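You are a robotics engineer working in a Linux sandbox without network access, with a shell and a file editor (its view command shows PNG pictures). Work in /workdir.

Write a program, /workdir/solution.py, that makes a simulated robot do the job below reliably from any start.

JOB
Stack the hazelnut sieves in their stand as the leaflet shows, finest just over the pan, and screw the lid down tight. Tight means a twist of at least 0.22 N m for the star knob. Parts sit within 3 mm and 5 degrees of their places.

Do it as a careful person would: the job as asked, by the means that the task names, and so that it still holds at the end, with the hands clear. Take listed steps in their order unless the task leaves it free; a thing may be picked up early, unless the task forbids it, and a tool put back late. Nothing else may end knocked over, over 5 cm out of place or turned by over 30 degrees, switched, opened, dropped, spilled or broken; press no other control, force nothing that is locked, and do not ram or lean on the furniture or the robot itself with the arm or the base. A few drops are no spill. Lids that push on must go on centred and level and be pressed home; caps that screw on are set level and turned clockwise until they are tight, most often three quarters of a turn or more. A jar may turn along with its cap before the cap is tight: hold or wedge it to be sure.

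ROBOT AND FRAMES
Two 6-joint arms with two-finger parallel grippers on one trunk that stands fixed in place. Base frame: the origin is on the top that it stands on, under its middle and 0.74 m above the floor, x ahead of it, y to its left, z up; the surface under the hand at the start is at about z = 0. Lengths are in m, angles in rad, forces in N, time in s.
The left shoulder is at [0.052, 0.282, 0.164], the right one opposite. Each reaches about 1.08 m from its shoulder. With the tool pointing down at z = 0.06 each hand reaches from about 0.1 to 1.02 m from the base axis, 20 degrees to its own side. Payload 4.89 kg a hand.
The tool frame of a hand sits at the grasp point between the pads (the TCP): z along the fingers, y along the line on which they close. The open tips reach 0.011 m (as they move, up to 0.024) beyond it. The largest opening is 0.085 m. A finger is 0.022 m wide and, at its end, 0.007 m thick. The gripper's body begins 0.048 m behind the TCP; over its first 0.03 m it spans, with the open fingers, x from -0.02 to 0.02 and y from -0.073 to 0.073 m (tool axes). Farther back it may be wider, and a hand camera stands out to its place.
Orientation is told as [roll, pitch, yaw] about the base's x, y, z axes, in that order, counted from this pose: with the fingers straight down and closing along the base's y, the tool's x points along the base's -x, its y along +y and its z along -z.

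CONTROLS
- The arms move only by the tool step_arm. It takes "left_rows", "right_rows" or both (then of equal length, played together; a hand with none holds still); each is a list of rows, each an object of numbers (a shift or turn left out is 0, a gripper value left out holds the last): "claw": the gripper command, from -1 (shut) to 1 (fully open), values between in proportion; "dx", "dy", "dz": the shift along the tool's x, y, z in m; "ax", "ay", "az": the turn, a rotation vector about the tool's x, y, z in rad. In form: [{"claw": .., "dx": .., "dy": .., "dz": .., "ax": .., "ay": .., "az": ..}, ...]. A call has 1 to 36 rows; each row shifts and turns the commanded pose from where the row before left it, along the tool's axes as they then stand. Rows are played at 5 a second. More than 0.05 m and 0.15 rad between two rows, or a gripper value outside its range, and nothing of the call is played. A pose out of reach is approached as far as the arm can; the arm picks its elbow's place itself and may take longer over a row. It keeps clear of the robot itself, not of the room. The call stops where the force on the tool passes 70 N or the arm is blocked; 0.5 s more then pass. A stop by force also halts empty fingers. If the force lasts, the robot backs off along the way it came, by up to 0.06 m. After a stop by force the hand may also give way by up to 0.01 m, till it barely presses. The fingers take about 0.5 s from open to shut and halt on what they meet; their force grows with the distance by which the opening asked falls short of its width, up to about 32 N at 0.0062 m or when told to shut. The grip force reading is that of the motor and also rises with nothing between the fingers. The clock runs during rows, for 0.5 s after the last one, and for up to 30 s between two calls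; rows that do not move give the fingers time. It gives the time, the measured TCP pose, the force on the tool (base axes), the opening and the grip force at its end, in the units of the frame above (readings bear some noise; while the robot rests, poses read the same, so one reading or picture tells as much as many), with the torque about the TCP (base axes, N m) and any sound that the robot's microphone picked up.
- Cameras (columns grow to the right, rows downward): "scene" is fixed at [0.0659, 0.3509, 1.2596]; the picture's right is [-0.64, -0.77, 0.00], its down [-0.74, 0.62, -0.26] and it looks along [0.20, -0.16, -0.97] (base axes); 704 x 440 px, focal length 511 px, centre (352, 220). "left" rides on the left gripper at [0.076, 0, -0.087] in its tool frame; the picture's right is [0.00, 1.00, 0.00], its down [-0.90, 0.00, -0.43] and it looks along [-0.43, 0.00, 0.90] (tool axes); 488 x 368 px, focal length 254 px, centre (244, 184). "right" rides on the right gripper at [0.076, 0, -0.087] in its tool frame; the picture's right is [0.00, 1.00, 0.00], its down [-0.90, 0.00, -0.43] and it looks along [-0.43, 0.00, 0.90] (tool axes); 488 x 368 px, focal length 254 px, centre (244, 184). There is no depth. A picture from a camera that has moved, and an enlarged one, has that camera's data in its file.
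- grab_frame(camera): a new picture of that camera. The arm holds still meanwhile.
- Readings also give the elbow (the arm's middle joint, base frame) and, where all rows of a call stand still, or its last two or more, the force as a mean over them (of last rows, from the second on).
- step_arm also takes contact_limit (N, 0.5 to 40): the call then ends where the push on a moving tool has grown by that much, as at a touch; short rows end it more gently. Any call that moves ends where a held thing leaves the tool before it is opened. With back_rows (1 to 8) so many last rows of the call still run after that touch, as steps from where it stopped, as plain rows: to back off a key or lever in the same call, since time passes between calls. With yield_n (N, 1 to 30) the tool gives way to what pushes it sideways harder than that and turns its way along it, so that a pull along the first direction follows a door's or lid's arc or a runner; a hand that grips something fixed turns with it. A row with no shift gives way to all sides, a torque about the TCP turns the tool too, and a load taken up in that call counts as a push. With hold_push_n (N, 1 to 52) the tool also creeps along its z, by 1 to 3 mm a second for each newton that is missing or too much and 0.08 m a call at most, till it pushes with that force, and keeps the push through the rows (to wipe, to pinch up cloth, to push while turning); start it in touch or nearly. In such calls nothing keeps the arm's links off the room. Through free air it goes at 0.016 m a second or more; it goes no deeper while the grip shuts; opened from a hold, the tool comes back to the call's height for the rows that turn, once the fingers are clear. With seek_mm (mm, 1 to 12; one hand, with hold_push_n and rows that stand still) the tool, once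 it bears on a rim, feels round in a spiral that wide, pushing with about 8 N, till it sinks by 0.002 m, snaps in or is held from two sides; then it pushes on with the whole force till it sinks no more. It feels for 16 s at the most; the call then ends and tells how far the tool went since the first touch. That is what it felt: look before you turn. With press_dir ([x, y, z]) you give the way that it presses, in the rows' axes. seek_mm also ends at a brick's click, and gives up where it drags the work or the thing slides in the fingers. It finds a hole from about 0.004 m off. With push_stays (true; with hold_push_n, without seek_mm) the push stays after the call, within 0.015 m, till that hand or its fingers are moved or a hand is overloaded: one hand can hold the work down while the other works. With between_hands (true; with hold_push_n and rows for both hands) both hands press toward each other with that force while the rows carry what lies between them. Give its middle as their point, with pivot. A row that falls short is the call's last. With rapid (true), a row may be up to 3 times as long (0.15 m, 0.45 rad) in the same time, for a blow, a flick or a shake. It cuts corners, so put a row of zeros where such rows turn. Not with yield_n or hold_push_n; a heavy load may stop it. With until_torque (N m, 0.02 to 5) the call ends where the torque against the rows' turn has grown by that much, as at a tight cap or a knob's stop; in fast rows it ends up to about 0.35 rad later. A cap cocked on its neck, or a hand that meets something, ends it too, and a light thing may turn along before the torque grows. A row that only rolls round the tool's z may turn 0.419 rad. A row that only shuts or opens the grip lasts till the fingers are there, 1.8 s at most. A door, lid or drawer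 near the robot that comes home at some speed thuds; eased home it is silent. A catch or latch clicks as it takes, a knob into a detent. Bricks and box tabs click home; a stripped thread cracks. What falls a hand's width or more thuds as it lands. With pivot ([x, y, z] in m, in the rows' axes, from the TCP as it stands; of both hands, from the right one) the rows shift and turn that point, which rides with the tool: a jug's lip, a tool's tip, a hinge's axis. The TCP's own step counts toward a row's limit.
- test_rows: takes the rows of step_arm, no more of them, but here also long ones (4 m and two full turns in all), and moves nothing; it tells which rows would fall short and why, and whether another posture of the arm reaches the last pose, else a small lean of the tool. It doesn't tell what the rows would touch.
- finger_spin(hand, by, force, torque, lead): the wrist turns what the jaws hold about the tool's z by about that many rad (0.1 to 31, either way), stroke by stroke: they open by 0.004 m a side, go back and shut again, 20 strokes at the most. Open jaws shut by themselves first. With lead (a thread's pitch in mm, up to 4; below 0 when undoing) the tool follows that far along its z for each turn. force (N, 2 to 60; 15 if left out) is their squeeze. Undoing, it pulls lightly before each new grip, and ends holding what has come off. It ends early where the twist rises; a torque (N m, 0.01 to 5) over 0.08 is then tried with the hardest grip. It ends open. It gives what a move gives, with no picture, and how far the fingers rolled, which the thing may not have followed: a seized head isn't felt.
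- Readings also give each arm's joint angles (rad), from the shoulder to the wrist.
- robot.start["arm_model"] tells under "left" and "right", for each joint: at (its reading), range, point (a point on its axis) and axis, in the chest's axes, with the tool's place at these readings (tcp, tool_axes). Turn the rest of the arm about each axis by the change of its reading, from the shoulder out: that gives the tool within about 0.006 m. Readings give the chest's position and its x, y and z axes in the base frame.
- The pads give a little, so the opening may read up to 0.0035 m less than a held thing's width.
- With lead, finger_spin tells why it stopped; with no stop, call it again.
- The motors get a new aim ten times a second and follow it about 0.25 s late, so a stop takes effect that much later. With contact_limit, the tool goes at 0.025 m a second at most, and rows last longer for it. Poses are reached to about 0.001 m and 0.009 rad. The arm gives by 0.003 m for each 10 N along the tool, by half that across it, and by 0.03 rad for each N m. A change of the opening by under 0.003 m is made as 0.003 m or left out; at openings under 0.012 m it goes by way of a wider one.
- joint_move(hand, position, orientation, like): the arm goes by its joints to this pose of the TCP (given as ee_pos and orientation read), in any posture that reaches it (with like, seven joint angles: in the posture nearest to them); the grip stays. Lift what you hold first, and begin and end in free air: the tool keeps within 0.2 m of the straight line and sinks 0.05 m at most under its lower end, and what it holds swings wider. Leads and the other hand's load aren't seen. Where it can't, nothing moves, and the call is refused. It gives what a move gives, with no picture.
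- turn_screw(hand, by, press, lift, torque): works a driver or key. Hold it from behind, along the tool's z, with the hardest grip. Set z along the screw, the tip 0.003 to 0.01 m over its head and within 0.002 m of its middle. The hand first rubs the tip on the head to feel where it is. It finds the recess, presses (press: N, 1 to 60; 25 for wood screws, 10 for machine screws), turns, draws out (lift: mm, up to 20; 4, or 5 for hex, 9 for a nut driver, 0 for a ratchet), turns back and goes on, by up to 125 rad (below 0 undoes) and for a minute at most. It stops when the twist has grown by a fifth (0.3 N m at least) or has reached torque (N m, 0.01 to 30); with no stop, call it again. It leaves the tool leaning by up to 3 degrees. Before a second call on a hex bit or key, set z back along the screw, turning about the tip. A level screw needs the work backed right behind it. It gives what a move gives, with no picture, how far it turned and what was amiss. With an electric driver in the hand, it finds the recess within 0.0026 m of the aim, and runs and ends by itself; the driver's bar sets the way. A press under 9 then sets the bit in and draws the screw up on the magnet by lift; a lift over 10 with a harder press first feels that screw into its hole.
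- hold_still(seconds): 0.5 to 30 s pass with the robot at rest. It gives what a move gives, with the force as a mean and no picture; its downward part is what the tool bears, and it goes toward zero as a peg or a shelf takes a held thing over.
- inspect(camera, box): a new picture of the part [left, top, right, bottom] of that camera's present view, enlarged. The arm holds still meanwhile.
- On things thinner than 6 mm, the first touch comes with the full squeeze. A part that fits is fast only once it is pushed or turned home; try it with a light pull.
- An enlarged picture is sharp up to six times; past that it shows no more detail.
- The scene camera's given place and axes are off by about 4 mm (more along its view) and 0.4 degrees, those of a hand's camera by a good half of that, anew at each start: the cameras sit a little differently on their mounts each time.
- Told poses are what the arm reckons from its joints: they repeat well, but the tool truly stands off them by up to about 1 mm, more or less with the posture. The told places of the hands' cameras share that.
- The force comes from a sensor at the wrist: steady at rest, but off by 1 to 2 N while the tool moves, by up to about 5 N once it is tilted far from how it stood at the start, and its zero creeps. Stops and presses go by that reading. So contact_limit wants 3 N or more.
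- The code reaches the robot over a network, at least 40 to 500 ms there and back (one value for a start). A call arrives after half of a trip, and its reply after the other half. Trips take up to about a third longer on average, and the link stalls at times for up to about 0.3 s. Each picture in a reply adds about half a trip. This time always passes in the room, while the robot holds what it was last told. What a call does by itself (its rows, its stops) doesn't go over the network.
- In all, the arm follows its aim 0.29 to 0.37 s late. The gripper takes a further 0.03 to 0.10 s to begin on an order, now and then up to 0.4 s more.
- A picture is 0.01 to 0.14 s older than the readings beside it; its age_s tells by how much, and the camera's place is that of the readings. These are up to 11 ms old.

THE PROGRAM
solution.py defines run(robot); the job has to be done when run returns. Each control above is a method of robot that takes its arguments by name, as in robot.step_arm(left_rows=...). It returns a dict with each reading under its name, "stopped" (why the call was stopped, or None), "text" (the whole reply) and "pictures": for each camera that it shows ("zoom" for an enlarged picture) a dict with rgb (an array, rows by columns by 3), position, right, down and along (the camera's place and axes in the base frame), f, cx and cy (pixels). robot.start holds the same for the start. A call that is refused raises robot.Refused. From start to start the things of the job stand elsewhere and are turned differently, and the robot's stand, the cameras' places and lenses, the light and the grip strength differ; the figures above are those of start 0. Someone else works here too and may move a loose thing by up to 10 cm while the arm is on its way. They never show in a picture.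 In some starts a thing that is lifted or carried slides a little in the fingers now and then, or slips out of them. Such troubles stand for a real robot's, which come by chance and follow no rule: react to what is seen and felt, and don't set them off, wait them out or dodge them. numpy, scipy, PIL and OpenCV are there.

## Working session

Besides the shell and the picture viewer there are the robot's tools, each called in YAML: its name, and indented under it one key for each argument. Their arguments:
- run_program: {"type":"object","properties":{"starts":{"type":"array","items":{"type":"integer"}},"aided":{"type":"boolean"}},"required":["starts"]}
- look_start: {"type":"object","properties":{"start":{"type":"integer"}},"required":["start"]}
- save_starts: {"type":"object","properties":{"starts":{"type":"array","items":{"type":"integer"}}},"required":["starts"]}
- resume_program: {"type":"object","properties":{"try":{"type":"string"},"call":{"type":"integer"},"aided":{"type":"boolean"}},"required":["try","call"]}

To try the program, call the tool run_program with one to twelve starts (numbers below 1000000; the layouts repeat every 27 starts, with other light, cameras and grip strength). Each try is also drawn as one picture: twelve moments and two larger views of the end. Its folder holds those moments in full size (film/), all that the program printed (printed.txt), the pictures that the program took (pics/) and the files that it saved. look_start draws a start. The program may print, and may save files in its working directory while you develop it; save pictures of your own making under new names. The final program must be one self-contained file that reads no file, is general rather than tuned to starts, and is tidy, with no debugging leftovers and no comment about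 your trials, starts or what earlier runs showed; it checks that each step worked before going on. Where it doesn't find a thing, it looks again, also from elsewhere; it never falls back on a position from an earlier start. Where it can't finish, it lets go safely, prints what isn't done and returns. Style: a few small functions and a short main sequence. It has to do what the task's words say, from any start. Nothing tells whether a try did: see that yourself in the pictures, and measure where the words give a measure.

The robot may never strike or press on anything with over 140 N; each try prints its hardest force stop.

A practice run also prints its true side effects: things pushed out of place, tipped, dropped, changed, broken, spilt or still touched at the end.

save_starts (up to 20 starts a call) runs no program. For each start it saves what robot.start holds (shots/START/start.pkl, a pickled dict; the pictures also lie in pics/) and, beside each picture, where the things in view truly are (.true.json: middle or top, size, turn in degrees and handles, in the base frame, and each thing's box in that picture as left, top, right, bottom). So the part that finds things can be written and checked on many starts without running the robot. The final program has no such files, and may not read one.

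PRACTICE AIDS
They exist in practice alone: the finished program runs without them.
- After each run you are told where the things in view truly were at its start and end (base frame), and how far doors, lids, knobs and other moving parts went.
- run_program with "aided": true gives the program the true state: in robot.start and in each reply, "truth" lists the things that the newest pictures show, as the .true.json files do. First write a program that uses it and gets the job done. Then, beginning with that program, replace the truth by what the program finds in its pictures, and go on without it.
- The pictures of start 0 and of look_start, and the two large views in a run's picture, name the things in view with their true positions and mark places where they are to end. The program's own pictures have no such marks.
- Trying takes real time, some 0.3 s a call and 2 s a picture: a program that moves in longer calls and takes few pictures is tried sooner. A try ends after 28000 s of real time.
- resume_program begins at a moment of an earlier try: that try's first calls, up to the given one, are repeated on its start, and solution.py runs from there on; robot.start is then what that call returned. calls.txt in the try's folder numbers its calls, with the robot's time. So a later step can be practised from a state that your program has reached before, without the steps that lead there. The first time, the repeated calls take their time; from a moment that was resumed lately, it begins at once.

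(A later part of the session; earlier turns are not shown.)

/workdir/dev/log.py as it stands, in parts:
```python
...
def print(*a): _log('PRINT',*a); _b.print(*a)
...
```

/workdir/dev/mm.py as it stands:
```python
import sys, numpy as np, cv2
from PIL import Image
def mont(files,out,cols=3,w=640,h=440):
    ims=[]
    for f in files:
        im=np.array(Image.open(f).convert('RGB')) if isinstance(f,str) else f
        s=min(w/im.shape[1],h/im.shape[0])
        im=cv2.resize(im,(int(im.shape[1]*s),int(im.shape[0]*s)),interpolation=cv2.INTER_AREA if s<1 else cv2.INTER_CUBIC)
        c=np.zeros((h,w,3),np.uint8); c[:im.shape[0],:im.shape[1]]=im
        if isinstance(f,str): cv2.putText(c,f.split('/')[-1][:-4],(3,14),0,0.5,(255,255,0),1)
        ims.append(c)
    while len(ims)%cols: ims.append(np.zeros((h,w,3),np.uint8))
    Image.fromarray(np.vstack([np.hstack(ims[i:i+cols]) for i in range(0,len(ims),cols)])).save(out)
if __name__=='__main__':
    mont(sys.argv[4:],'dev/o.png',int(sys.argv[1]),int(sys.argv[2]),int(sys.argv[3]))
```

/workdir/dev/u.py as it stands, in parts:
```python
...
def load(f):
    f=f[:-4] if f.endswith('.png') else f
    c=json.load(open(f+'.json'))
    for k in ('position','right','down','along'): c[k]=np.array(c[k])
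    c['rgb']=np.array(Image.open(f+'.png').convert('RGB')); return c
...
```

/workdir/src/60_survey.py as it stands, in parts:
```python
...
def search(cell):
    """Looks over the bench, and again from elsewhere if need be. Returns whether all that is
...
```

View /workdir/dev/o.png

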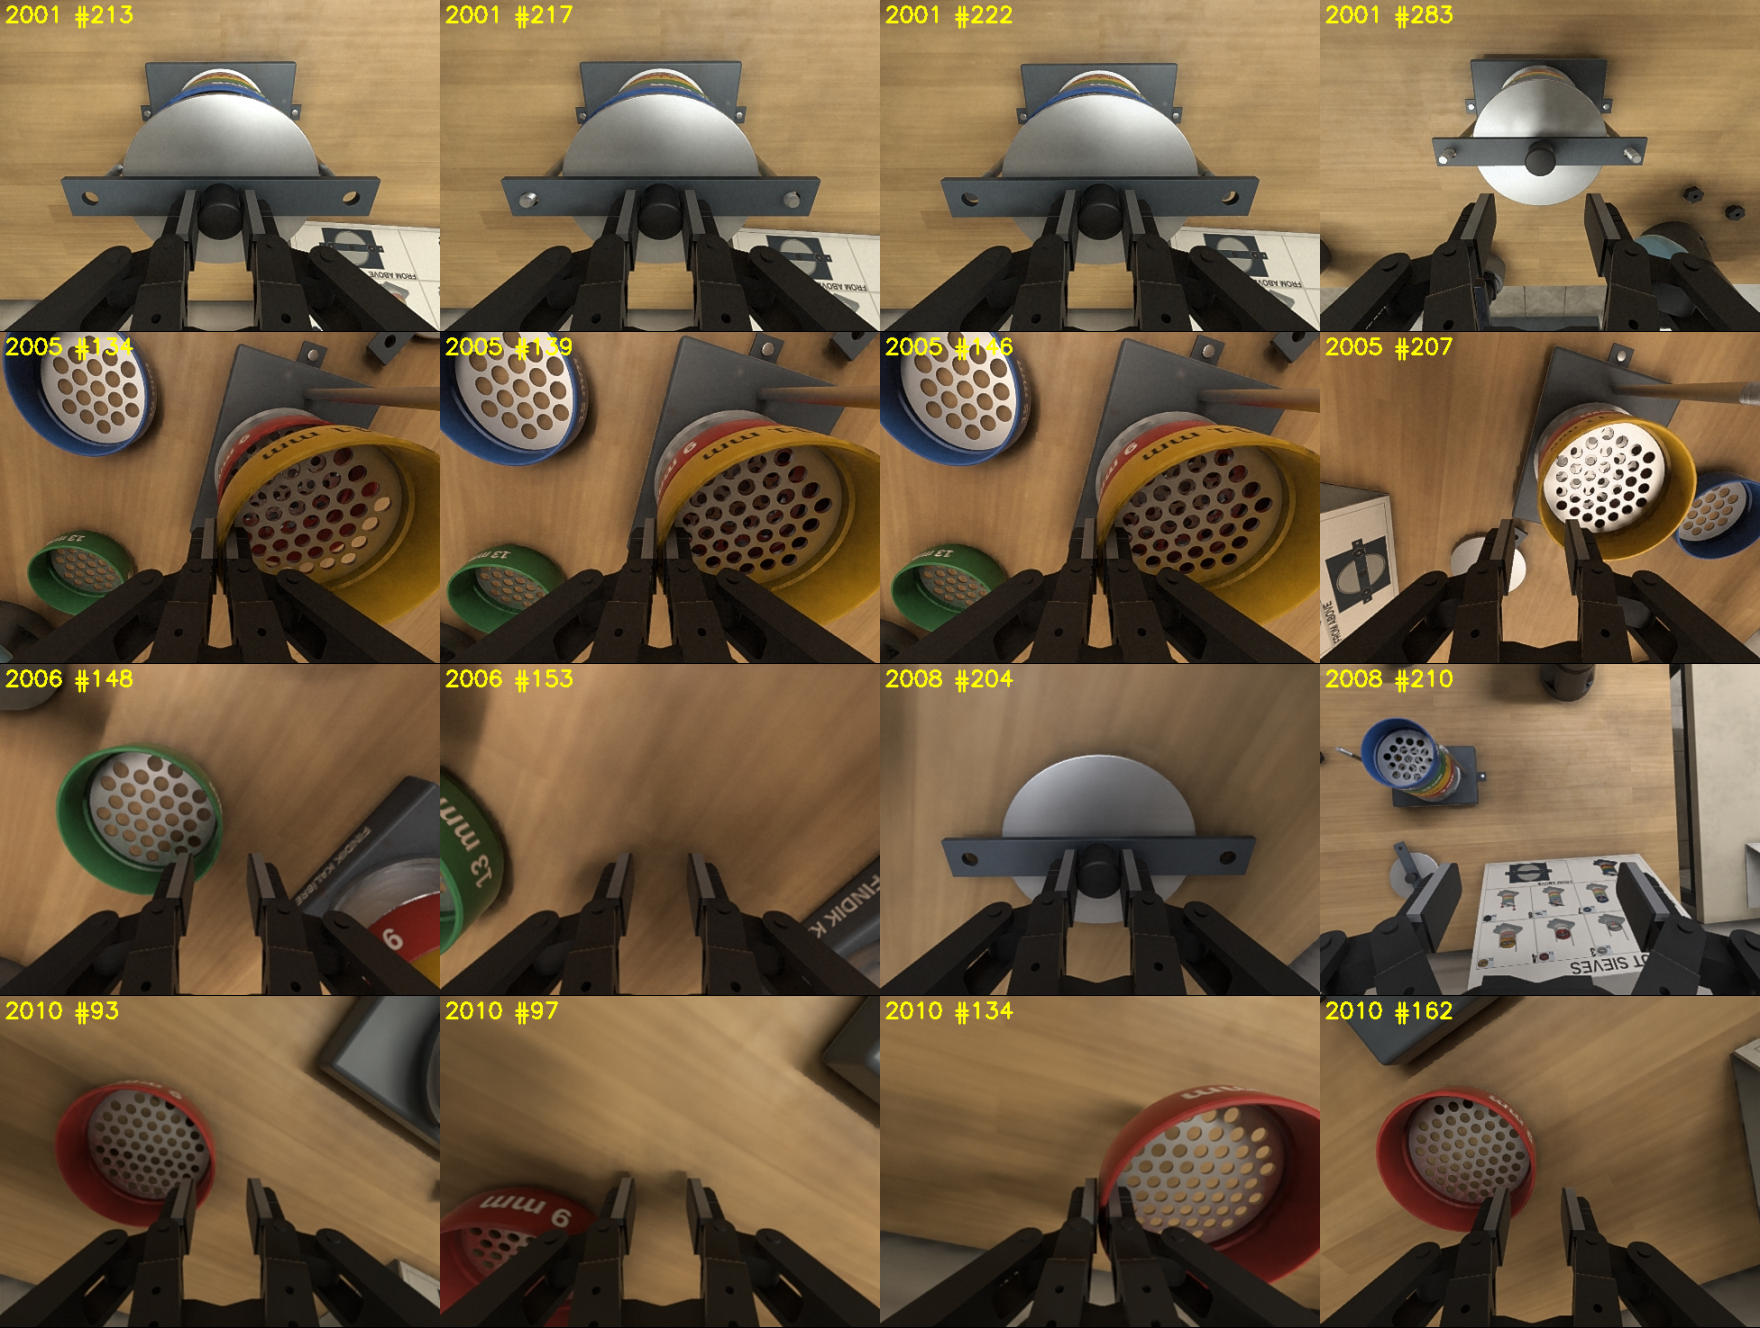

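run_program:
  starts: [2012,2013,2014,2015,2016,2017,2018,2019]

```text
start 2012: the program ran to its end; ended at 842 s after 335 calls; force stops 0; side effects: none; picture: runs/052_start2012/film.png
truly, at the start (base frame, m): sieve pan middle [0.553, -0.419, 0.02], turned 65.0 degrees; red sieve middle [0.5, -0.092, 0.02], turned 118.0 degrees; yellow sieve middle [0.244, 0.432, 0.02], turned 178.0 degrees; green sieve middle [0.236, -0.193, 0.02], turned 172.0 degrees; blue sieve middle [0.143, 0.177, 0.02], turned -79.0 degrees; sieve lid middle [0.401, 0.222, 0.019], turned 64.0 degrees; star knob middle [0.209, -0.075, 0.01], turned 5.0 degrees; star knob middle [0.312, -0.335, 0.01], turned 15.0 degrees; leaflet middle [0.651, 0.397, 0.133], turned -94.0 degrees
truly, at the end (base frame, m): sieve pan middle [0.329, 0.02, 0.05], turned -20.0 degrees; red sieve middle [0.329, 0.02, 0.082], turned -17.0 degrees; yellow sieve middle [0.329, 0.02, 0.114], turned 41.0 degrees; green sieve middle [0.328, 0.02, 0.146], turned -144.0 degrees; blue sieve middle [0.329, 0.02, 0.178], turned -139.0 degrees; sieve lid middle [0.329, 0.02, 0.209], turned 90.0 degrees; star knob middle [0.33, 0.098, 0.216], turned 9.0 degrees; star knob middle [0.33, -0.058, 0.216], turned 1.0 degrees; leaflet middle [0.651, 0.397, 0.133], turned -94.0 degrees
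Trouble at step 1: it has slipped out of the fingers.
The sieves are stacked and the lid is tight.

start 2013: the program ran to its end; ended at 969 s after 386 calls; force stops 0; side effects: none; picture: runs/052_start2013/film.png
truly, at the start (base frame, m): sieve pan middle [0.5, -0.393, 0.02], turned 178.0 degrees; red sieve middle [0.526, -0.219, 0.02], turned 31.0 degrees; yellow sieve middle [0.336, 0.525, 0.02], turned -154.0 degrees; green sieve middle [0.221, -0.214, 0.02], turned -88.0 degrees; blue sieve middle [0.248, 0.1, 0.02], turned 12.0 degrees; sieve lid middle [0.479, 0.238, 0.019], turned 80.0 degrees; star knob middle [0.36, -0.174, 0.01], turned -130.0 degrees; star knob middle [0.234, -0.008, 0.01], turned 180.0 degrees; leaflet middle [0.691, 0.296, 0.133], turned -90.0 degrees
truly, at the end (base frame, m): sieve pan middle [0.38, 0.02, 0.05], turned 71.0 degrees; red sieve middle [0.38, 0.02, 0.082], turned 120.0 degrees; yellow sieve middle [0.379, 0.019, 0.114], turned 99.0 degrees; sieve lid middle [0.379, 0.02, 0.209], turned 90.0 degrees; star knob middle [0.38, -0.058, 0.216], turned -101.0 degrees
Trouble at step 1: the right arm did not arrive: stopped in row 11 (right hand): the force on the tool changed by as much as was asked; the commanded pose now lies on the row's line, as far along as the tool got.
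Trouble at step 2: it has slipped out of the fingers.
Trouble at step 4: it has slipped out of the fingers.
The sieves are stacked and the lid is tight.

start 2014: the program ran to its end; ended at 806 s after 295 calls; force stops 0; side effects: none; picture: runs/052_start2014/film.png
truly, at the start (base frame, m): sieve pan middle [0.401, -0.401, 0.02], turned 33.0 degrees; red sieve middle [0.515, -0.101, 0.02], turned 149.0 degrees; yellow sieve middle [0.392, 0.4, 0.02], turned 110.0 degrees; green sieve middle [0.065, -0.242, 0.02], turned 52.0 degrees; blue sieve middle [0.209, 0.134, 0.02], turned -135.0 degrees; sieve lid middle [0.412, 0.142, 0.019], turned 117.0 degrees; star knob middle [0.298, -0.2, 0.01], turned -171.0 degrees; star knob middle [0.308, -0.262, 0.01], turned -97.0 degrees; leaflet middle [0.66, 0.252, 0.133], turned -90.0 degrees
truly, at the end (base frame, m): sieve pan middle [0.33, -0.08, 0.05], turned 124.0 degrees; red sieve middle [0.329, -0.08, 0.082], turned -165.0 degrees; yellow sieve middle [0.329, -0.08, 0.114], turned 21.0 degrees; green sieve middle [0.329, -0.079, 0.146], turned 85.0 degrees; blue sieve middle [0.329, -0.079, 0.178], turned -134.0 degrees; sieve lid middle [0.33, -0.079, 0.209], turned 90.0 degrees; star knob middle [0.33, -0.158, 0.216], turned 115.0 degrees; star knob middle [0.33, -0.002, 0.216], turned -171.0 degrees; leaflet middle [0.66, 0.252, 0.133], turned -90.0 degrees
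The sieves are stacked and the lid is tight.

start 2015: the program ran to its end; ended at 888 s after 317 calls; force stops 0; side effects: none; picture: runs/052_start2015/film.png
truly, at the start (base frame, m): sieve pan middle [0.486, -0.274, 0.02], turned 173.0 degrees; red sieve middle [0.539, -0.009, 0.02], turned -177.0 degrees; yellow sieve middle [0.344, 0.415, 0.02], turned -180.0 degrees; green sieve middle [0.073, -0.163, 0.02], turned 155.0 degrees; blue sieve middle [0.256, 0.168, 0.02], turned -73.0 degrees; sieve lid middle [0.483, 0.218, 0.019], turned -88.0 degrees; star knob middle [0.364, -0.362, 0.01], turned -66.0 degrees; star knob middle [0.22, -0.085, 0.01], turned -114.0 degrees
truly, at the end (base frame, m): sieve pan middle [0.38, -0.03, 0.05], turned -139.0 degrees; red sieve middle [0.381, -0.031, 0.082], turned -87.0 degrees; yellow sieve middle [0.38, -0.031, 0.114], turned 92.0 degrees; green sieve middle [0.38, -0.03, 0.146], turned 110.0 degrees; blue sieve middle [0.38, -0.03, 0.178], turned -87.0 degrees; sieve lid middle [0.38, -0.03, 0.209], turned -90.0 degrees; star knob middle [0.38, -0.108, 0.216], turned -56.0 degrees; star knob middle [0.38, 0.048, 0.216], turned -173.0 degrees; leaflet middle [0.7, 0.324, 0.133], turned -94.0 degrees
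The sieves are stacked and the lid is tight.

start 2016: the program ran to its end; ended at 763 s after 297 calls; force stops 0; side effects: none; picture: runs/052_start2016/film.png
truly, at the start (base frame, m): sieve pan middle [0.323, -0.181, 0.02], turned 79.0 degrees; red sieve middle [0.521, -0.005, 0.02], turned -60.0 degrees; yellow sieve middle [0.339, 0.474, 0.02], turned -51.0 degrees; green sieve middle [0.154, -0.046, 0.02], turned -165.0 degrees; sieve lid middle [0.411, 0.257, 0.019], turned -70.0 degrees; star knob middle [0.32, -0.334, 0.01], turned -178.0 degrees; star knob middle [0.501, -0.22, 0.01], turned -24.0 degrees; leaflet middle [0.652, 0.346, 0.133], turned -90.0 degrees
truly, at the end (base frame, m): sieve pan middle [0.33, 0.02, 0.05], turned 109.0 degrees; red sieve middle [0.331, 0.02, 0.082], turned 0.0 degrees; yellow sieve middle [0.331, 0.019, 0.114], turned -155.0 degrees; green sieve middle [0.331, 0.019, 0.146], turned -122.0 degrees; blue sieve middle [0.331, 0.02, 0.178], turned -38.0 degrees; sieve lid middle [0.33, 0.019, 0.209], turned -90.0 degrees; star knob middle [0.33, 0.098, 0.216], turned -169.0 degrees; star knob middle [0.33, -0.058, 0.216], turned 10.0 degrees; leaflet middle [0.652, 0.346, 0.133], turned -90.0 degrees
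The sieves are stacked and the lid is tight.

start 2017: the program ran to its end; ended at 899 s after 323 calls; force stops 0; side effects: none; picture: runs/052_start2017/film.png
truly, at the start (base frame, m): sieve pan middle [0.672, -0.388, 0.02], turned 100.0 degrees; red sieve middle [0.58, -0.123, 0.02], turned 134.0 degrees; yellow sieve middle [0.29, 0.373, 0.02], turned -108.0 degrees; green sieve middle [0.238, -0.24, 0.02], turned 118.0 degrees; blue sieve middle [0.246, 0.149, 0.02], turned 34.0 degrees; sieve lid middle [0.473, 0.222, 0.019], turned -111.0 degrees; star knob middle [0.413, -0.197, 0.01], turned 20.0 degrees; star knob middle [0.301, -0.378, 0.01], turned 97.0 degrees
truly, at the end (base frame, m): sieve pan middle [0.38, -0.03, 0.05], turned 176.0 degrees; red sieve middle [0.38, -0.03, 0.082], turned 180.0 degrees; yellow sieve middle [0.38, -0.03, 0.114], turned -64.0 degrees; green sieve middle [0.38, -0.03, 0.146], turned -166.0 degrees; blue sieve middle [0.381, -0.03, 0.178], turned 19.0 degrees; sieve lid middle [0.381, -0.03, 0.209], turned -90.0 degrees; star knob middle [0.38, -0.108, 0.216], turned -53.0 degrees; star knob middle [0.38, 0.048, 0.216], turned 127.0 degrees; leaflet middle [0.706, 0.293, 0.133], turned -88.0 degrees
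Trouble at step 7: it is not where it was.
The sieves are stacked and the lid is tight.

start 2018: the program ran to its end; ended at 814 s after 297 calls; force stops 0; side effects: none; picture: runs/052_start2018/film.png
truly, at the start (base frame, m): sieve pan middle [0.538, -0.262, 0.02], turned 141.0 degrees; red sieve middle [0.16, -0.028, 0.02], turned -47.0 degrees; yellow sieve middle [0.315, 0.522, 0.02], turned -96.0 degrees; green sieve middle [0.259, -0.238, 0.02], turned -27.0 degrees; blue sieve middle [0.303, 0.288, 0.02], turned -17.0 degrees; sieve lid middle [0.503, 0.249, 0.019], turned -86.0 degrees; star knob middle [0.217, -0.359, 0.01], turned -71.0 degrees; star knob middle [0.548, -0.09, 0.01], turned -146.0 degrees; leaflet middle [0.712, 0.353, 0.133], turned -89.0 degrees
truly, at the end (base frame, m): sieve pan middle [0.379, 0.07, 0.05], turned -159.0 degrees; red sieve middle [0.379, 0.07, 0.082], turned -153.0 degrees; yellow sieve middle [0.379, 0.071, 0.114], turned 143.0 degrees; green sieve middle [0.379, 0.071, 0.146], turned 48.0 degrees; blue sieve middle [0.379, 0.07, 0.178], turned -63.0 degrees; sieve lid middle [0.38, 0.071, 0.209], turned -90.0 degrees; star knob middle [0.38, 0.148, 0.216], turned -112.0 degrees; star knob middle [0.38, -0.008, 0.216], turned -151.0 degrees
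The sieves are stacked and the lid is tight.

start 2019: the program ran to its end; ended at 834 s after 321 calls; force stops 0; side effects: none; picture: runs/052_start2019/film.png
truly, at the start (base frame, m): sieve pan middle [0.525, -0.264, 0.02], turned 107.0 degrees; red sieve middle [0.521, -0.088, 0.02], turned -150.0 degrees; yellow sieve middle [0.274, 0.363, 0.02], turned -128.0 degrees; green sieve middle [0.209, -0.074, 0.02], turned -87.0 degrees; blue sieve middle [0.194, 0.12, 0.02], turned 3.0 degrees; sieve lid middle [0.492, 0.253, 0.019], turned -113.0 degrees; star knob middle [0.301, -0.311, 0.01], turned -14.0 degrees; star knob middle [0.377, -0.166, 0.01], turned -116.0 degrees; leaflet middle [0.705, 0.39, 0.133], turned -93.0 degrees
truly, at the end (base frame, m): sieve pan middle [0.38, 0.07, 0.05], turned 168.0 degrees; red sieve middle [0.381, 0.07, 0.082], turned -59.0 degrees; yellow sieve middle [0.381, 0.071, 0.114], turned 142.0 degrees; green sieve middle [0.381, 0.071, 0.146], turned -130.0 degrees; blue sieve middle [0.381, 0.071, 0.178], turned 6.0 degrees; sieve lid middle [0.381, 0.07, 0.209], turned -90.0 degrees; star knob middle [0.38, -0.008, 0.216], turned 6.0 degrees; star knob middle [0.38, 0.148, 0.216], turned -113.0 degrees; leaflet middle [0.705, 0.39, 0.133], turned -93.0 degrees
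Trouble at step 2: it is not where it was.
The sieves are stacked and the lid is tight.
```

run_program:
  starts: [2020,2021,2022,2023,2024,2025,2026]

```text
start 2020: the program ran to its end; ended at 906 s after 315 calls; force stops 0; side effects: none; picture: runs/053_start2020/film.png
truly, at the start (base frame, m): sieve pan middle [0.557, -0.259, 0.02], turned -100.0 degrees; red sieve middle [0.517, -0.017, 0.02], turned -177.0 degrees; yellow sieve middle [0.442, 0.614, 0.02], turned 34.0 degrees; green sieve middle [0.244, -0.066, 0.02], turned 46.0 degrees; blue sieve middle [0.257, 0.389, 0.02], turned -139.0 degrees; sieve lid middle [0.514, 0.292, 0.019], turned -93.0 degrees; star knob middle [0.097, -0.144, 0.01], turned 41.0 degrees; star knob middle [0.253, 0.088, 0.01], turned 109.0 degrees; leaflet middle [0.707, 0.483, 0.133], turned -91.0 degrees
truly, at the end (base frame, m): sieve pan middle [0.38, 0.17, 0.05], turned -40.0 degrees; red sieve middle [0.38, 0.17, 0.082], turned -177.0 degrees; yellow sieve middle [0.38, 0.17, 0.114], turned -68.0 degrees; green sieve middle [0.381, 0.17, 0.146], turned 4.0 degrees; blue sieve middle [0.38, 0.169, 0.178], turned 132.0 degrees; sieve lid middle [0.38, 0.169, 0.209], turned 90.0 degrees; star knob middle [0.38, 0.248, 0.216], turned 126.0 degrees; star knob middle [0.38, 0.092, 0.216], turned 127.0 degrees; leaflet middle [0.707, 0.483, 0.133], turned -91.0 degrees
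Trouble at step 6: the left arm did not arrive: stopped in row 14 (left hand): the force on the tool changed by as much as was asked; the commanded pose now lies on the row's line, as far along as the tool got.
solution.py:783: UserWarning: Gimbal lock detected. Setting third angle to zero since it is not possible to uniquely determine all angles.
  found, share = fit(picture, name, guess, play)
The sieves are stacked and the lid is tight.

start 2021: the program ran to its end; ended at 852 s after 297 calls; force stops 0; side effects: none; picture: runs/053_start2021/film.png
truly, at the start (base frame, m): sieve pan middle [0.497, -0.349, 0.02], turned 62.0 degrees; red sieve middle [0.639, -0.117, 0.02], turned 5.0 degrees; yellow sieve middle [0.25, 0.426, 0.02], turned -164.0 degrees; green sieve middle [0.327, -0.21, 0.02], turned 99.0 degrees; blue sieve middle [0.218, -0.028, 0.02], turned -19.0 degrees; sieve lid middle [0.299, 0.243, 0.019], turned 25.0 degrees; star knob middle [0.323, -0.393, 0.01], turned -102.0 degrees; star knob middle [0.413, -0.085, 0.01], turned -23.0 degrees
truly, at the end (base frame, m): sieve pan middle [0.379, 0.07, 0.05], turned 137.0 degrees; red sieve middle [0.379, 0.07, 0.082], turned 50.0 degrees; yellow sieve middle [0.379, 0.071, 0.114], turned 58.0 degrees; green sieve middle [0.379, 0.07, 0.146], turned 40.0 degrees; blue sieve middle [0.379, 0.07, 0.178], turned -19.0 degrees; sieve lid middle [0.379, 0.071, 0.209], turned 90.0 degrees; star knob middle [0.38, -0.008, 0.216], turned -99.0 degrees; star knob middle [0.38, 0.148, 0.216], turned -106.0 degrees; leaflet middle [0.674, 0.389, 0.133], turned -96.0 degrees
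The sieves are stacked and the lid is tight.

start 2022: the program ran to its end; ended at 836 s after 295 calls; force stops 0; side effects: none; picture: runs/053_start2022/film.png
truly, at the start (base frame, m): sieve pan middle [0.513, -0.409, 0.02], turned 141.0 degrees; red sieve middle [0.209, -0.291, 0.02], turned -163.0 degrees; yellow sieve middle [0.463, 0.332, 0.02], turned -60.0 degrees; green sieve middle [0.229, -0.518, 0.02], turned 137.0 degrees; blue sieve middle [0.228, 0.141, 0.02], turned -58.0 degrees; sieve lid middle [0.461, 0.121, 0.019], turned -85.0 degrees; star knob middle [0.499, -0.212, 0.01], turned 19.0 degrees; star knob middle [0.409, -0.578, 0.01], turned 126.0 degrees; leaflet middle [0.694, 0.199, 0.133], turned -94.0 degrees
truly, at the end (base frame, m): sieve pan middle [0.379, -0.13, 0.05], turned -159.0 degrees; red sieve middle [0.379, -0.131, 0.082], turned -75.0 degrees; yellow sieve middle [0.379, -0.131, 0.114], turned -4.0 degrees; green sieve middle [0.379, -0.13, 0.146], turned -71.0 degrees; blue sieve middle [0.38, -0.13, 0.178], turned -75.0 degrees; sieve lid middle [0.38, -0.13, 0.209], turned -90.0 degrees; star knob middle [0.38, -0.052, 0.216], turned 99.0 degrees; star knob middle [0.38, -0.208, 0.216], turned 170.0 degrees; leaflet middle [0.694, 0.199, 0.133], turned -94.0 degrees
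The sieves are stacked and the lid is tight.

start 2023: the program ran to its end; ended at 1282 s after 880 calls; force stops 0; side effects: none; picture: runs/053_start2023/film.png
truly, at the start (base frame, m): sieve pan middle [0.471, -0.291, 0.02], turned -158.0 degrees; red sieve middle [0.516, -0.098, 0.02], turned 176.0 degrees; yellow sieve middle [0.349, 0.424, 0.02], turned 18.0 degrees; green sieve middle [0.255, -0.253, 0.02], turned 72.0 degrees; blue sieve middle [0.139, 0.085, 0.02], turned 114.0 degrees; sieve lid middle [0.416, 0.208, 0.019], turned -103.0 degrees; star knob middle [0.205, -0.135, 0.01], turned 53.0 degrees; leaflet middle [0.648, 0.298, 0.133], turned -94.0 degrees
truly, at the end (base frame, m): sieve pan middle [0.33, -0.031, 0.05], turned -84.0 degrees; red sieve middle [0.33, -0.031, 0.082], turned -123.0 degrees; yellow sieve middle [0.329, -0.031, 0.114], turned -72.0 degrees; green sieve middle [0.329, -0.031, 0.146], turned 146.0 degrees; blue sieve middle [0.329, -0.031, 0.178], turned 101.0 degrees; sieve lid middle [0.33, -0.03, 0.209], turned -90.0 degrees; star knob middle [0.33, 0.048, 0.223], turned 45.0 degrees; leaflet middle [0.648, 0.298, 0.133], turned -94.0 degrees
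Trouble at step 1: it is not where it was.
Trouble at step 8: it has slipped out of the fingers.
Trouble at step 8: no hand has room to get there.
Trouble at step 8: no hand has room to get there.
Trouble at step 8: no hand has room to get there.
Trouble at step 8: no hand has room to get there.
solution.py:783: UserWarning: Gimbal lock detected. Setting third angle to zero since it is not possible to uniquely determine all angles.
  found, share = fit(picture, name, guess, play)
Trouble at step 8: no hand has room to get there.
Trouble at step 8: it has moved.
Trouble at step 8: no hand has room to get there.
Not done: step 8 fails again and again. Not in the stand: knob. The lid is not known to be tight.

start 2024: the program ran to its end; ended at 913 s after 293 calls; force stops 0; side effects: none; picture: runs/053_start2024/film.png
truly, at the start (base frame, m): sieve pan middle [0.631, -0.09, 0.02], turned 149.0 degrees; red sieve middle [0.618, 0.134, 0.02], turned -79.0 degrees; yellow sieve middle [0.269, 0.336, 0.02], turned -80.0 degrees; green sieve middle [0.186, -0.1, 0.02], turned 141.0 degrees; blue sieve middle [0.247, 0.146, 0.02], turned 47.0 degrees; sieve lid middle [0.369, 0.534, 0.019], turned 157.0 degrees; star knob middle [0.356, -0.054, 0.01], turned 29.0 degrees; star knob middle [0.337, -0.293, 0.01], turned 130.0 degrees
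truly, at the end (base frame, m): sieve pan middle [0.38, 0.17, 0.05], turned 14.0 degrees; red sieve middle [0.38, 0.17, 0.082], turned -5.0 degrees; yellow sieve middle [0.381, 0.17, 0.114], turned -155.0 degrees; green sieve middle [0.381, 0.17, 0.146], turned 96.0 degrees; blue sieve middle [0.381, 0.17, 0.178], turned 47.0 degrees; sieve lid middle [0.381, 0.17, 0.209], turned 90.0 degrees; star knob middle [0.38, 0.248, 0.216], turned 21.0 degrees; star knob middle [0.38, 0.092, 0.216], turned 145.0 degrees; leaflet middle [0.622, 0.564, 0.133], turned -91.0 degrees
The sieves are stacked and the lid is tight.

start 2025: the program ran to its end; ended at 882 s after 345 calls; force stops 0; side effects: none; picture: runs/053_start2025/film.png
truly, at the start (base frame, m): sieve pan middle [0.574, -0.33, 0.02], turned -96.0 degrees; red sieve middle [0.582, -0.018, 0.02], turned -130.0 degrees; yellow sieve middle [0.373, 0.525, 0.02], turned 171.0 degrees; green sieve middle [0.236, -0.158, 0.02], turned -18.0 degrees; blue sieve middle [0.201, 0.294, 0.02], turned -142.0 degrees; sieve lid middle [0.501, 0.282, 0.019], turned -92.0 degrees; star knob middle [0.289, -0.374, 0.01], turned 140.0 degrees; star knob middle [0.441, -0.333, 0.01], turned 149.0 degrees; leaflet middle [0.703, 0.456, 0.133], turned -92.0 degrees
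truly, at the end (base frame, m): sieve pan middle [0.38, 0.07, 0.05], turned -21.0 degrees; red sieve middle [0.38, 0.07, 0.082], turned -56.0 degrees; yellow sieve middle [0.38, 0.07, 0.114], turned 67.0 degrees; green sieve middle [0.379, 0.07, 0.146], turned -123.0 degrees; blue sieve middle [0.38, 0.07, 0.178], turned -156.0 degrees; sieve lid middle [0.38, 0.07, 0.209], turned -90.0 degrees; star knob middle [0.38, 0.148, 0.216], turned 123.0 degrees; star knob middle [0.38, -0.008, 0.216], turned -174.0 degrees; leaflet middle [0.703, 0.456, 0.133], turned -92.0 degrees
Trouble at step 2: the right arm did not arrive: stopped in row 12 (right hand): the force on the tool changed by as much as was asked; the commanded pose now lies on the row's line, as far along as the tool got.
The sieves are stacked and the lid is tight.

start 2026: the program ran to its end; ended at 795 s after 303 calls; force stops 0; side effects: none; picture: runs/053_start2026/film.png
truly, at the start (base frame, m): sieve pan middle [0.386, -0.251, 0.02], turned 176.0 degrees; red sieve middle [0.587, -0.186, 0.02], turned -32.0 degrees; yellow sieve middle [0.476, 0.435, 0.02], turned 87.0 degrees; blue sieve middle [0.275, 0.253, 0.02], turned 127.0 degrees; sieve lid middle [0.468, 0.205, 0.019], turned -86.0 degrees; star knob middle [0.35, -0.477, 0.01], turned 150.0 degrees; star knob middle [0.219, -0.006, 0.01], turned 22.0 degrees; leaflet middle [0.7, 0.217, 0.133], turned -93.0 degrees
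truly, at the end (base frame, m): sieve pan middle [0.379, -0.03, 0.05], turned -139.0 degrees; red sieve middle [0.379, -0.03, 0.082], turned 28.0 degrees; yellow sieve middle [0.379, -0.03, 0.114], turned -2.0 degrees; green sieve middle [0.379, -0.03, 0.146], turned -39.0 degrees; blue sieve middle [0.38, -0.03, 0.178], turned 8.0 degrees; sieve lid middle [0.38, -0.03, 0.209], turned -90.0 degrees; star knob middle [0.38, -0.108, 0.216], turned -179.0 degrees; star knob middle [0.38, 0.048, 0.216], turned -30.0 degrees
The sieves are stacked and the lid is tight.
```

```bash
cd /workdir && python3 - <<'E'
import sys,glob,re,json,numpy as np
d='runs/053_start2023'; T={int(l.split()[0]):l.split()[1] for l in open(d+'/calls.txt')}
out=[]
for f in sorted(glob.glob(d+'/pics/*.png')):
    n=int(re.search(r'(\d+)_',f.split('/')[-1]).group(1))
    if n<255: continue
    p=json.load(open(f[:-4]+'.json'))['position']
    out.append('%d%s@%s(%.2f,%.2f,%.2f)'%(n,f.split('_')[-1][0],T.get(n,'')[:-2],*p))
print(' '.join(out))
L=json.load(open('dev/layouts.json')); print([(t['name'],t['centre']) for t in L[str(2023%27)] if 'knob' in t['name']])
E
awk '{print $4}' runs/053_start2023/calls.txt | sort | uniq -c
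```

```text
260r@460(0.13,-0.13,0.19) 264r@465(0.16,-0.19,0.12) 266r@468(0.16,-0.19,0.12) 269r@471(0.16,-0.19,0.19) 273r@477(0.28,-0.01,0.37) 278r@482(0.28,-0.00,0.33) 281r@485(0.28,-0.00,0.40) 285r@489(0.08,-0.14,0.11) 289r@495(0.07,-0.18,0.06) 291r@499(0.07,-0.18,0.06) 293r@501(0.09,-0.14,0.11) 301l@507(0.47,0.26,0.61) 304r@512(0.47,-0.26,0.61) 307l@515(0.37,0.06,0.61) 312r@520(0.37,-0.06,0.61) 318l@528(0.53,0.27,0.60) 321r@531(0.53,-0.27,0.60) 324l@536(0.29,0.12,0.61) 329r@540(0.29,-0.12,0.61) 336l@548(0.47,0.26,0.61) 339r@551(0.47,-0.26,0.61) 343l@557(0.37,0.06,0.61) 348r@561(0.37,-0.06,0.61) 353l@567(0.53,0.27,0.60) 356r@570(0.53,-0.27,0.60) 359l@576(0.29,0.12,0.61) 364r@580(0.29,-0.12,0.61) 372l@593(0.47,0.26,0.61) 375r@600(0.47,-0.26,0.61) 378l@603(0.37,0.06,0.61) 383r@610(0.37,-0.06,0.61) 388l@616(0.53,0.27,0.60) 391r@619(0.53,-0.26,0.60) 395l@624(0.29,0.12,0.61) 400r@630(0.29,-0.12,0.61) 405l@636(0.35,0.25,0.61) 408r@639(0.35,-0.25,0.61) 411l@643(0.44,0.06,0.61) 416r@649(0.44,-0.06,0.61) 424r@660(0.25,-0.11,0.41) 427r@665(0.29,-0.02,0.41) 430l@671(0.47,0.26,0.61) 433r@674(0.47,-0.26,0.61) 436l@677(0.37,0.06,0.61) 441r@681(0.37,-0.06,0.61) 447l@690(0.53,0.27,0.60) 450r@692(0.53,-0.27,0.60) 453l@695(0.29,0.12,0.61) 458r@701(0.29,-0.12,0.61) 463l@708(0.35,0.25,0.61) 466r@711(0.35,-0.25,0.61) 469l@715(0.44,0.06,0.61) 475r@724(0.44,-0.06,0.61) 482l@735(0.47,0.26,0.61) 485r@739(0.47,-0.26,0.61) 488l@742(0.37,0.06,0.61) 493r@749(0.37,-0.06,0.61) 498l@755(0.53,0.27,0.60) 502r@759(0.53,-0.27,0.60) 505l@763(0.29,0.12,0.61) 510r@767(0.29,-0.12,0.61) 515l@773(0.35,0.25,0.61) 518r@776(0.35,-0.25,0.61) 521l@782(0.44,0.06,0.61) 526r@786(0.44,-0.06,0.61) 534r@798(0.25,-0.11,0.41) 537r@804(0.25,0.05,0.41) 540l@807(0.47,0.26,0.61) 543r@809(0.47,-0.26,0.61) 546l@813(0.37,0.06,0.61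) 551r@818(0.37,-0.06,0.61) 556l@824(0.53,0.27,0.60) 559r@827(0.53,-0.27,0.60) 563l@831(0.29,0.12,0.61) 568r@837(0.29,-0.12,0.61) 573l@844(0.35,0.25,0.61) 576r@848(0.35,-0.25,0.61) 579l@852(0.44,0.06,0.61) 584r@859(0.44,-0.06,0.61) 591l@870(0.47,0.26,0.61) 594r@877(0.47,-0.26,0.61) 598l@881(0.37,0.06,0.61) 603r@887(0.37,-0.06,0.61) 608l@893(0.53,0.27,0.60) 611r@896(0.53,-0.27,0.60) 614l@899(0.29,0.12,0.61) 619r@904(0.29,-0.12,0.61) 624l@911(0.35,0.25,0.61) 627r@914(0.35,-0.25,0.61) 630l@917(0.44,0.06,0.61) 636r@924(0.44,-0.06,0.61) 643r@937(0.25,-0.11,0.41) 648l@949(0.29,0.11,0.41) 651l@966(0.47,0.26,0.61) 654r@969(0.47,-0.26,0.61) 657l@977(0.37,0.06,0.61) 662r@983(0.37,-0.06,0.61) 667l@989(0.53,0.27,0.60) 671r@994(0.53,-0.27,0.60) 674l@997(0.29,0.12,0.61) 679r@1003(0.29,-0.12,0.61) 684l@1009(0.35,0.25,0.61) 687r@1012(0.35,-0.25,0.61) 690l@1016(0.44,0.06,0.61) 695r@1024(0.44,-0.06,0.61) 702r@1035(0.55,-0.06,0.14) 708l@1044(0.47,0.26,0.61) 711r@1048(0.47,-0.26,0.61) 714l@1051(0.37,0.06,0.61) 719r@1057(0.37,-0.06,0.61) 724l@1063(0.53,0.27,0.60) 727r@1066(0.52,-0.27,0.60) 730l@1068(0.29,0.12,0.61) 736r@1075(0.29,-0.12,0.61) 741l@1081(0.35,0.25,0.61) 744r@1085(0.35,-0.25,0.61) 747l@1089(0.44,0.06,0.61) 752r@1097(0.44,-0.06,0.61) 759r@1107(0.25,-0.11,0.41) 764l@1130(0.29,0.11,0.41) 767l@1136(0.47,0.26,0.61) 770r@1142(0.47,-0.26,0.61) 774l@1145(0.37,0.06,0.61) 779r@1151(0.37,-0.06,0.61) 784l@1158(0.53,0.27,0.60) 787r@1161(0.53,-0.27,0.60) 790l@1163(0.29,0.12,0.61) 795r@1170(0.29,-0.12,0.61) 800l@1176(0.35,0.25,0.61) 803r@1179(0.35,-0.25,0.60) 806l@1182(0.44,0.06,0.61) 811r@1190(0.44,-0.06,0.61) 819l@1202(0.43,0.51,0.14) 823l@1209(0.43,0.53,0.08) 829l@1217(0.47,0.26,0.61) 832r@1220(0.47,-0.26,0.61) 835l@1223(0.37,0.06,0.61) 840r@1229(0.37,-0.06,0.61) 845l@1235(0.53,0.27,0.60) 848r@1238(0.53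,-0.27,0.60) 851l@1241(0.29,0.12,0.61) 857r@1248(0.29,-0.12,0.61) 862l@1254(0.35,0.25,0.61) 865r@1258(0.35,-0.25,0.61) 868l@1262(0.44,0.06,0.61) 873r@1271(0.44,-0.06,0.61) 880r@1282(0.25,-0.11,0.41) 885l@(0.29,0.11,0.41) 888l@(0.47,0.26,0.61) 891r@(0.47,-0.26,0.61) 894l@(0.37,0.06,0.61) 899r@(0.37,-0.06,0.61) 905l@(0.53,0.27,0.60) 908r@(0.53,-0.27,0.60) 911l@(0.29,0.12,0.61) 916r@(0.29,-0.12,0.61) 921l@(0.35,0.25,0.61) 924r@(0.35,-0.25,0.60) 927l@(0.44,0.06,0.61) 932r@(0.44,-0.06,0.61)
[('star knob', [0.205, -0.135, 0.01])]
    225 grab_frame
    373 step_arm
    282 test_rows
```

View /workdir/runs/053_start2023/film.png

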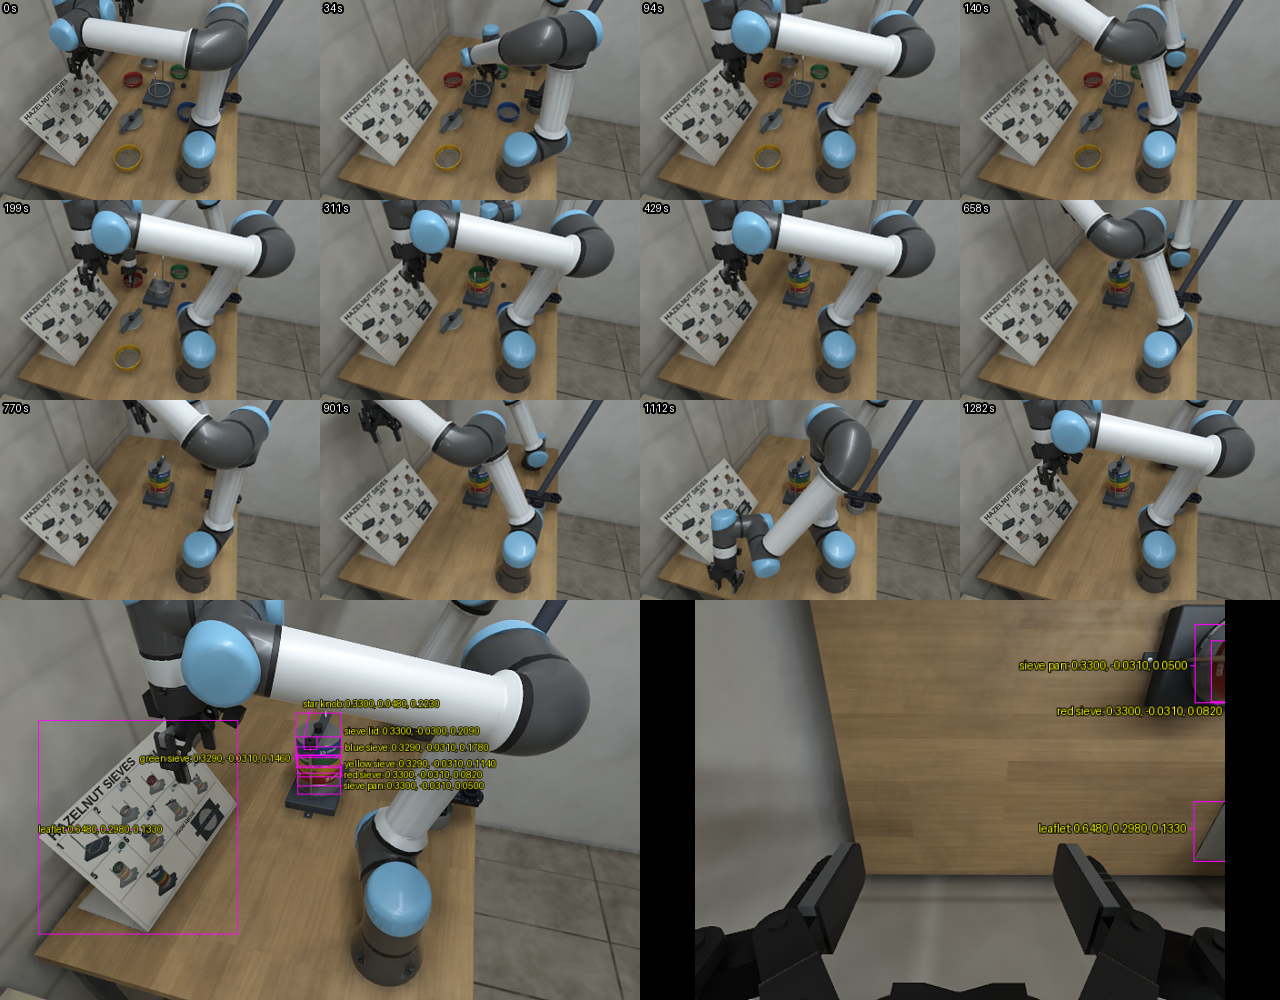

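```bash
cd /workdir && python3 - <<'E'
import sys,glob,numpy as np,cv2
sys.path.insert(0,'dev')
from mm import mont
from PIL import Image
ims=[]
for n in (285,291,293,304,312,321,329,408,416):
    f=glob.glob(f'runs/053_start2023/pics/{n:03d}_*.png')[0]
    im=np.array(Image.open(f).convert('RGB')).copy(); cv2.putText(im,f'#{n}',(5,24),0,.8,(255,255,0),2); ims.append(im)
mont(ims,'dev/o.png',3,610,460)
E
sed -n 282,302p runs/053_start2023/calls.txt | tr '\n' ';'
```

```text
282 486.4 s grab_frame;283 486.9 s test_rows;284 489.3 s step_arm;285 489.7 s test_rows;286 492.1 s step_arm;287 492.4 s grab_frame;288 493.0 s test_rows;289 495.6 s step_arm;290 497.7 s step_arm;291 499.0 s step_arm;292 499.4 s test_rows;293 501.0 s step_arm;294 501.4 s grab_frame;295 502.0 s test_rows;296 503.7 s step_arm;297 504.0 s grab_frame;298 504.6 s test_rows;299 506.9 s step_arm;300 507.2 s grab_frame;301 507.8 s test_rows;302 510.0 s step_arm;
```

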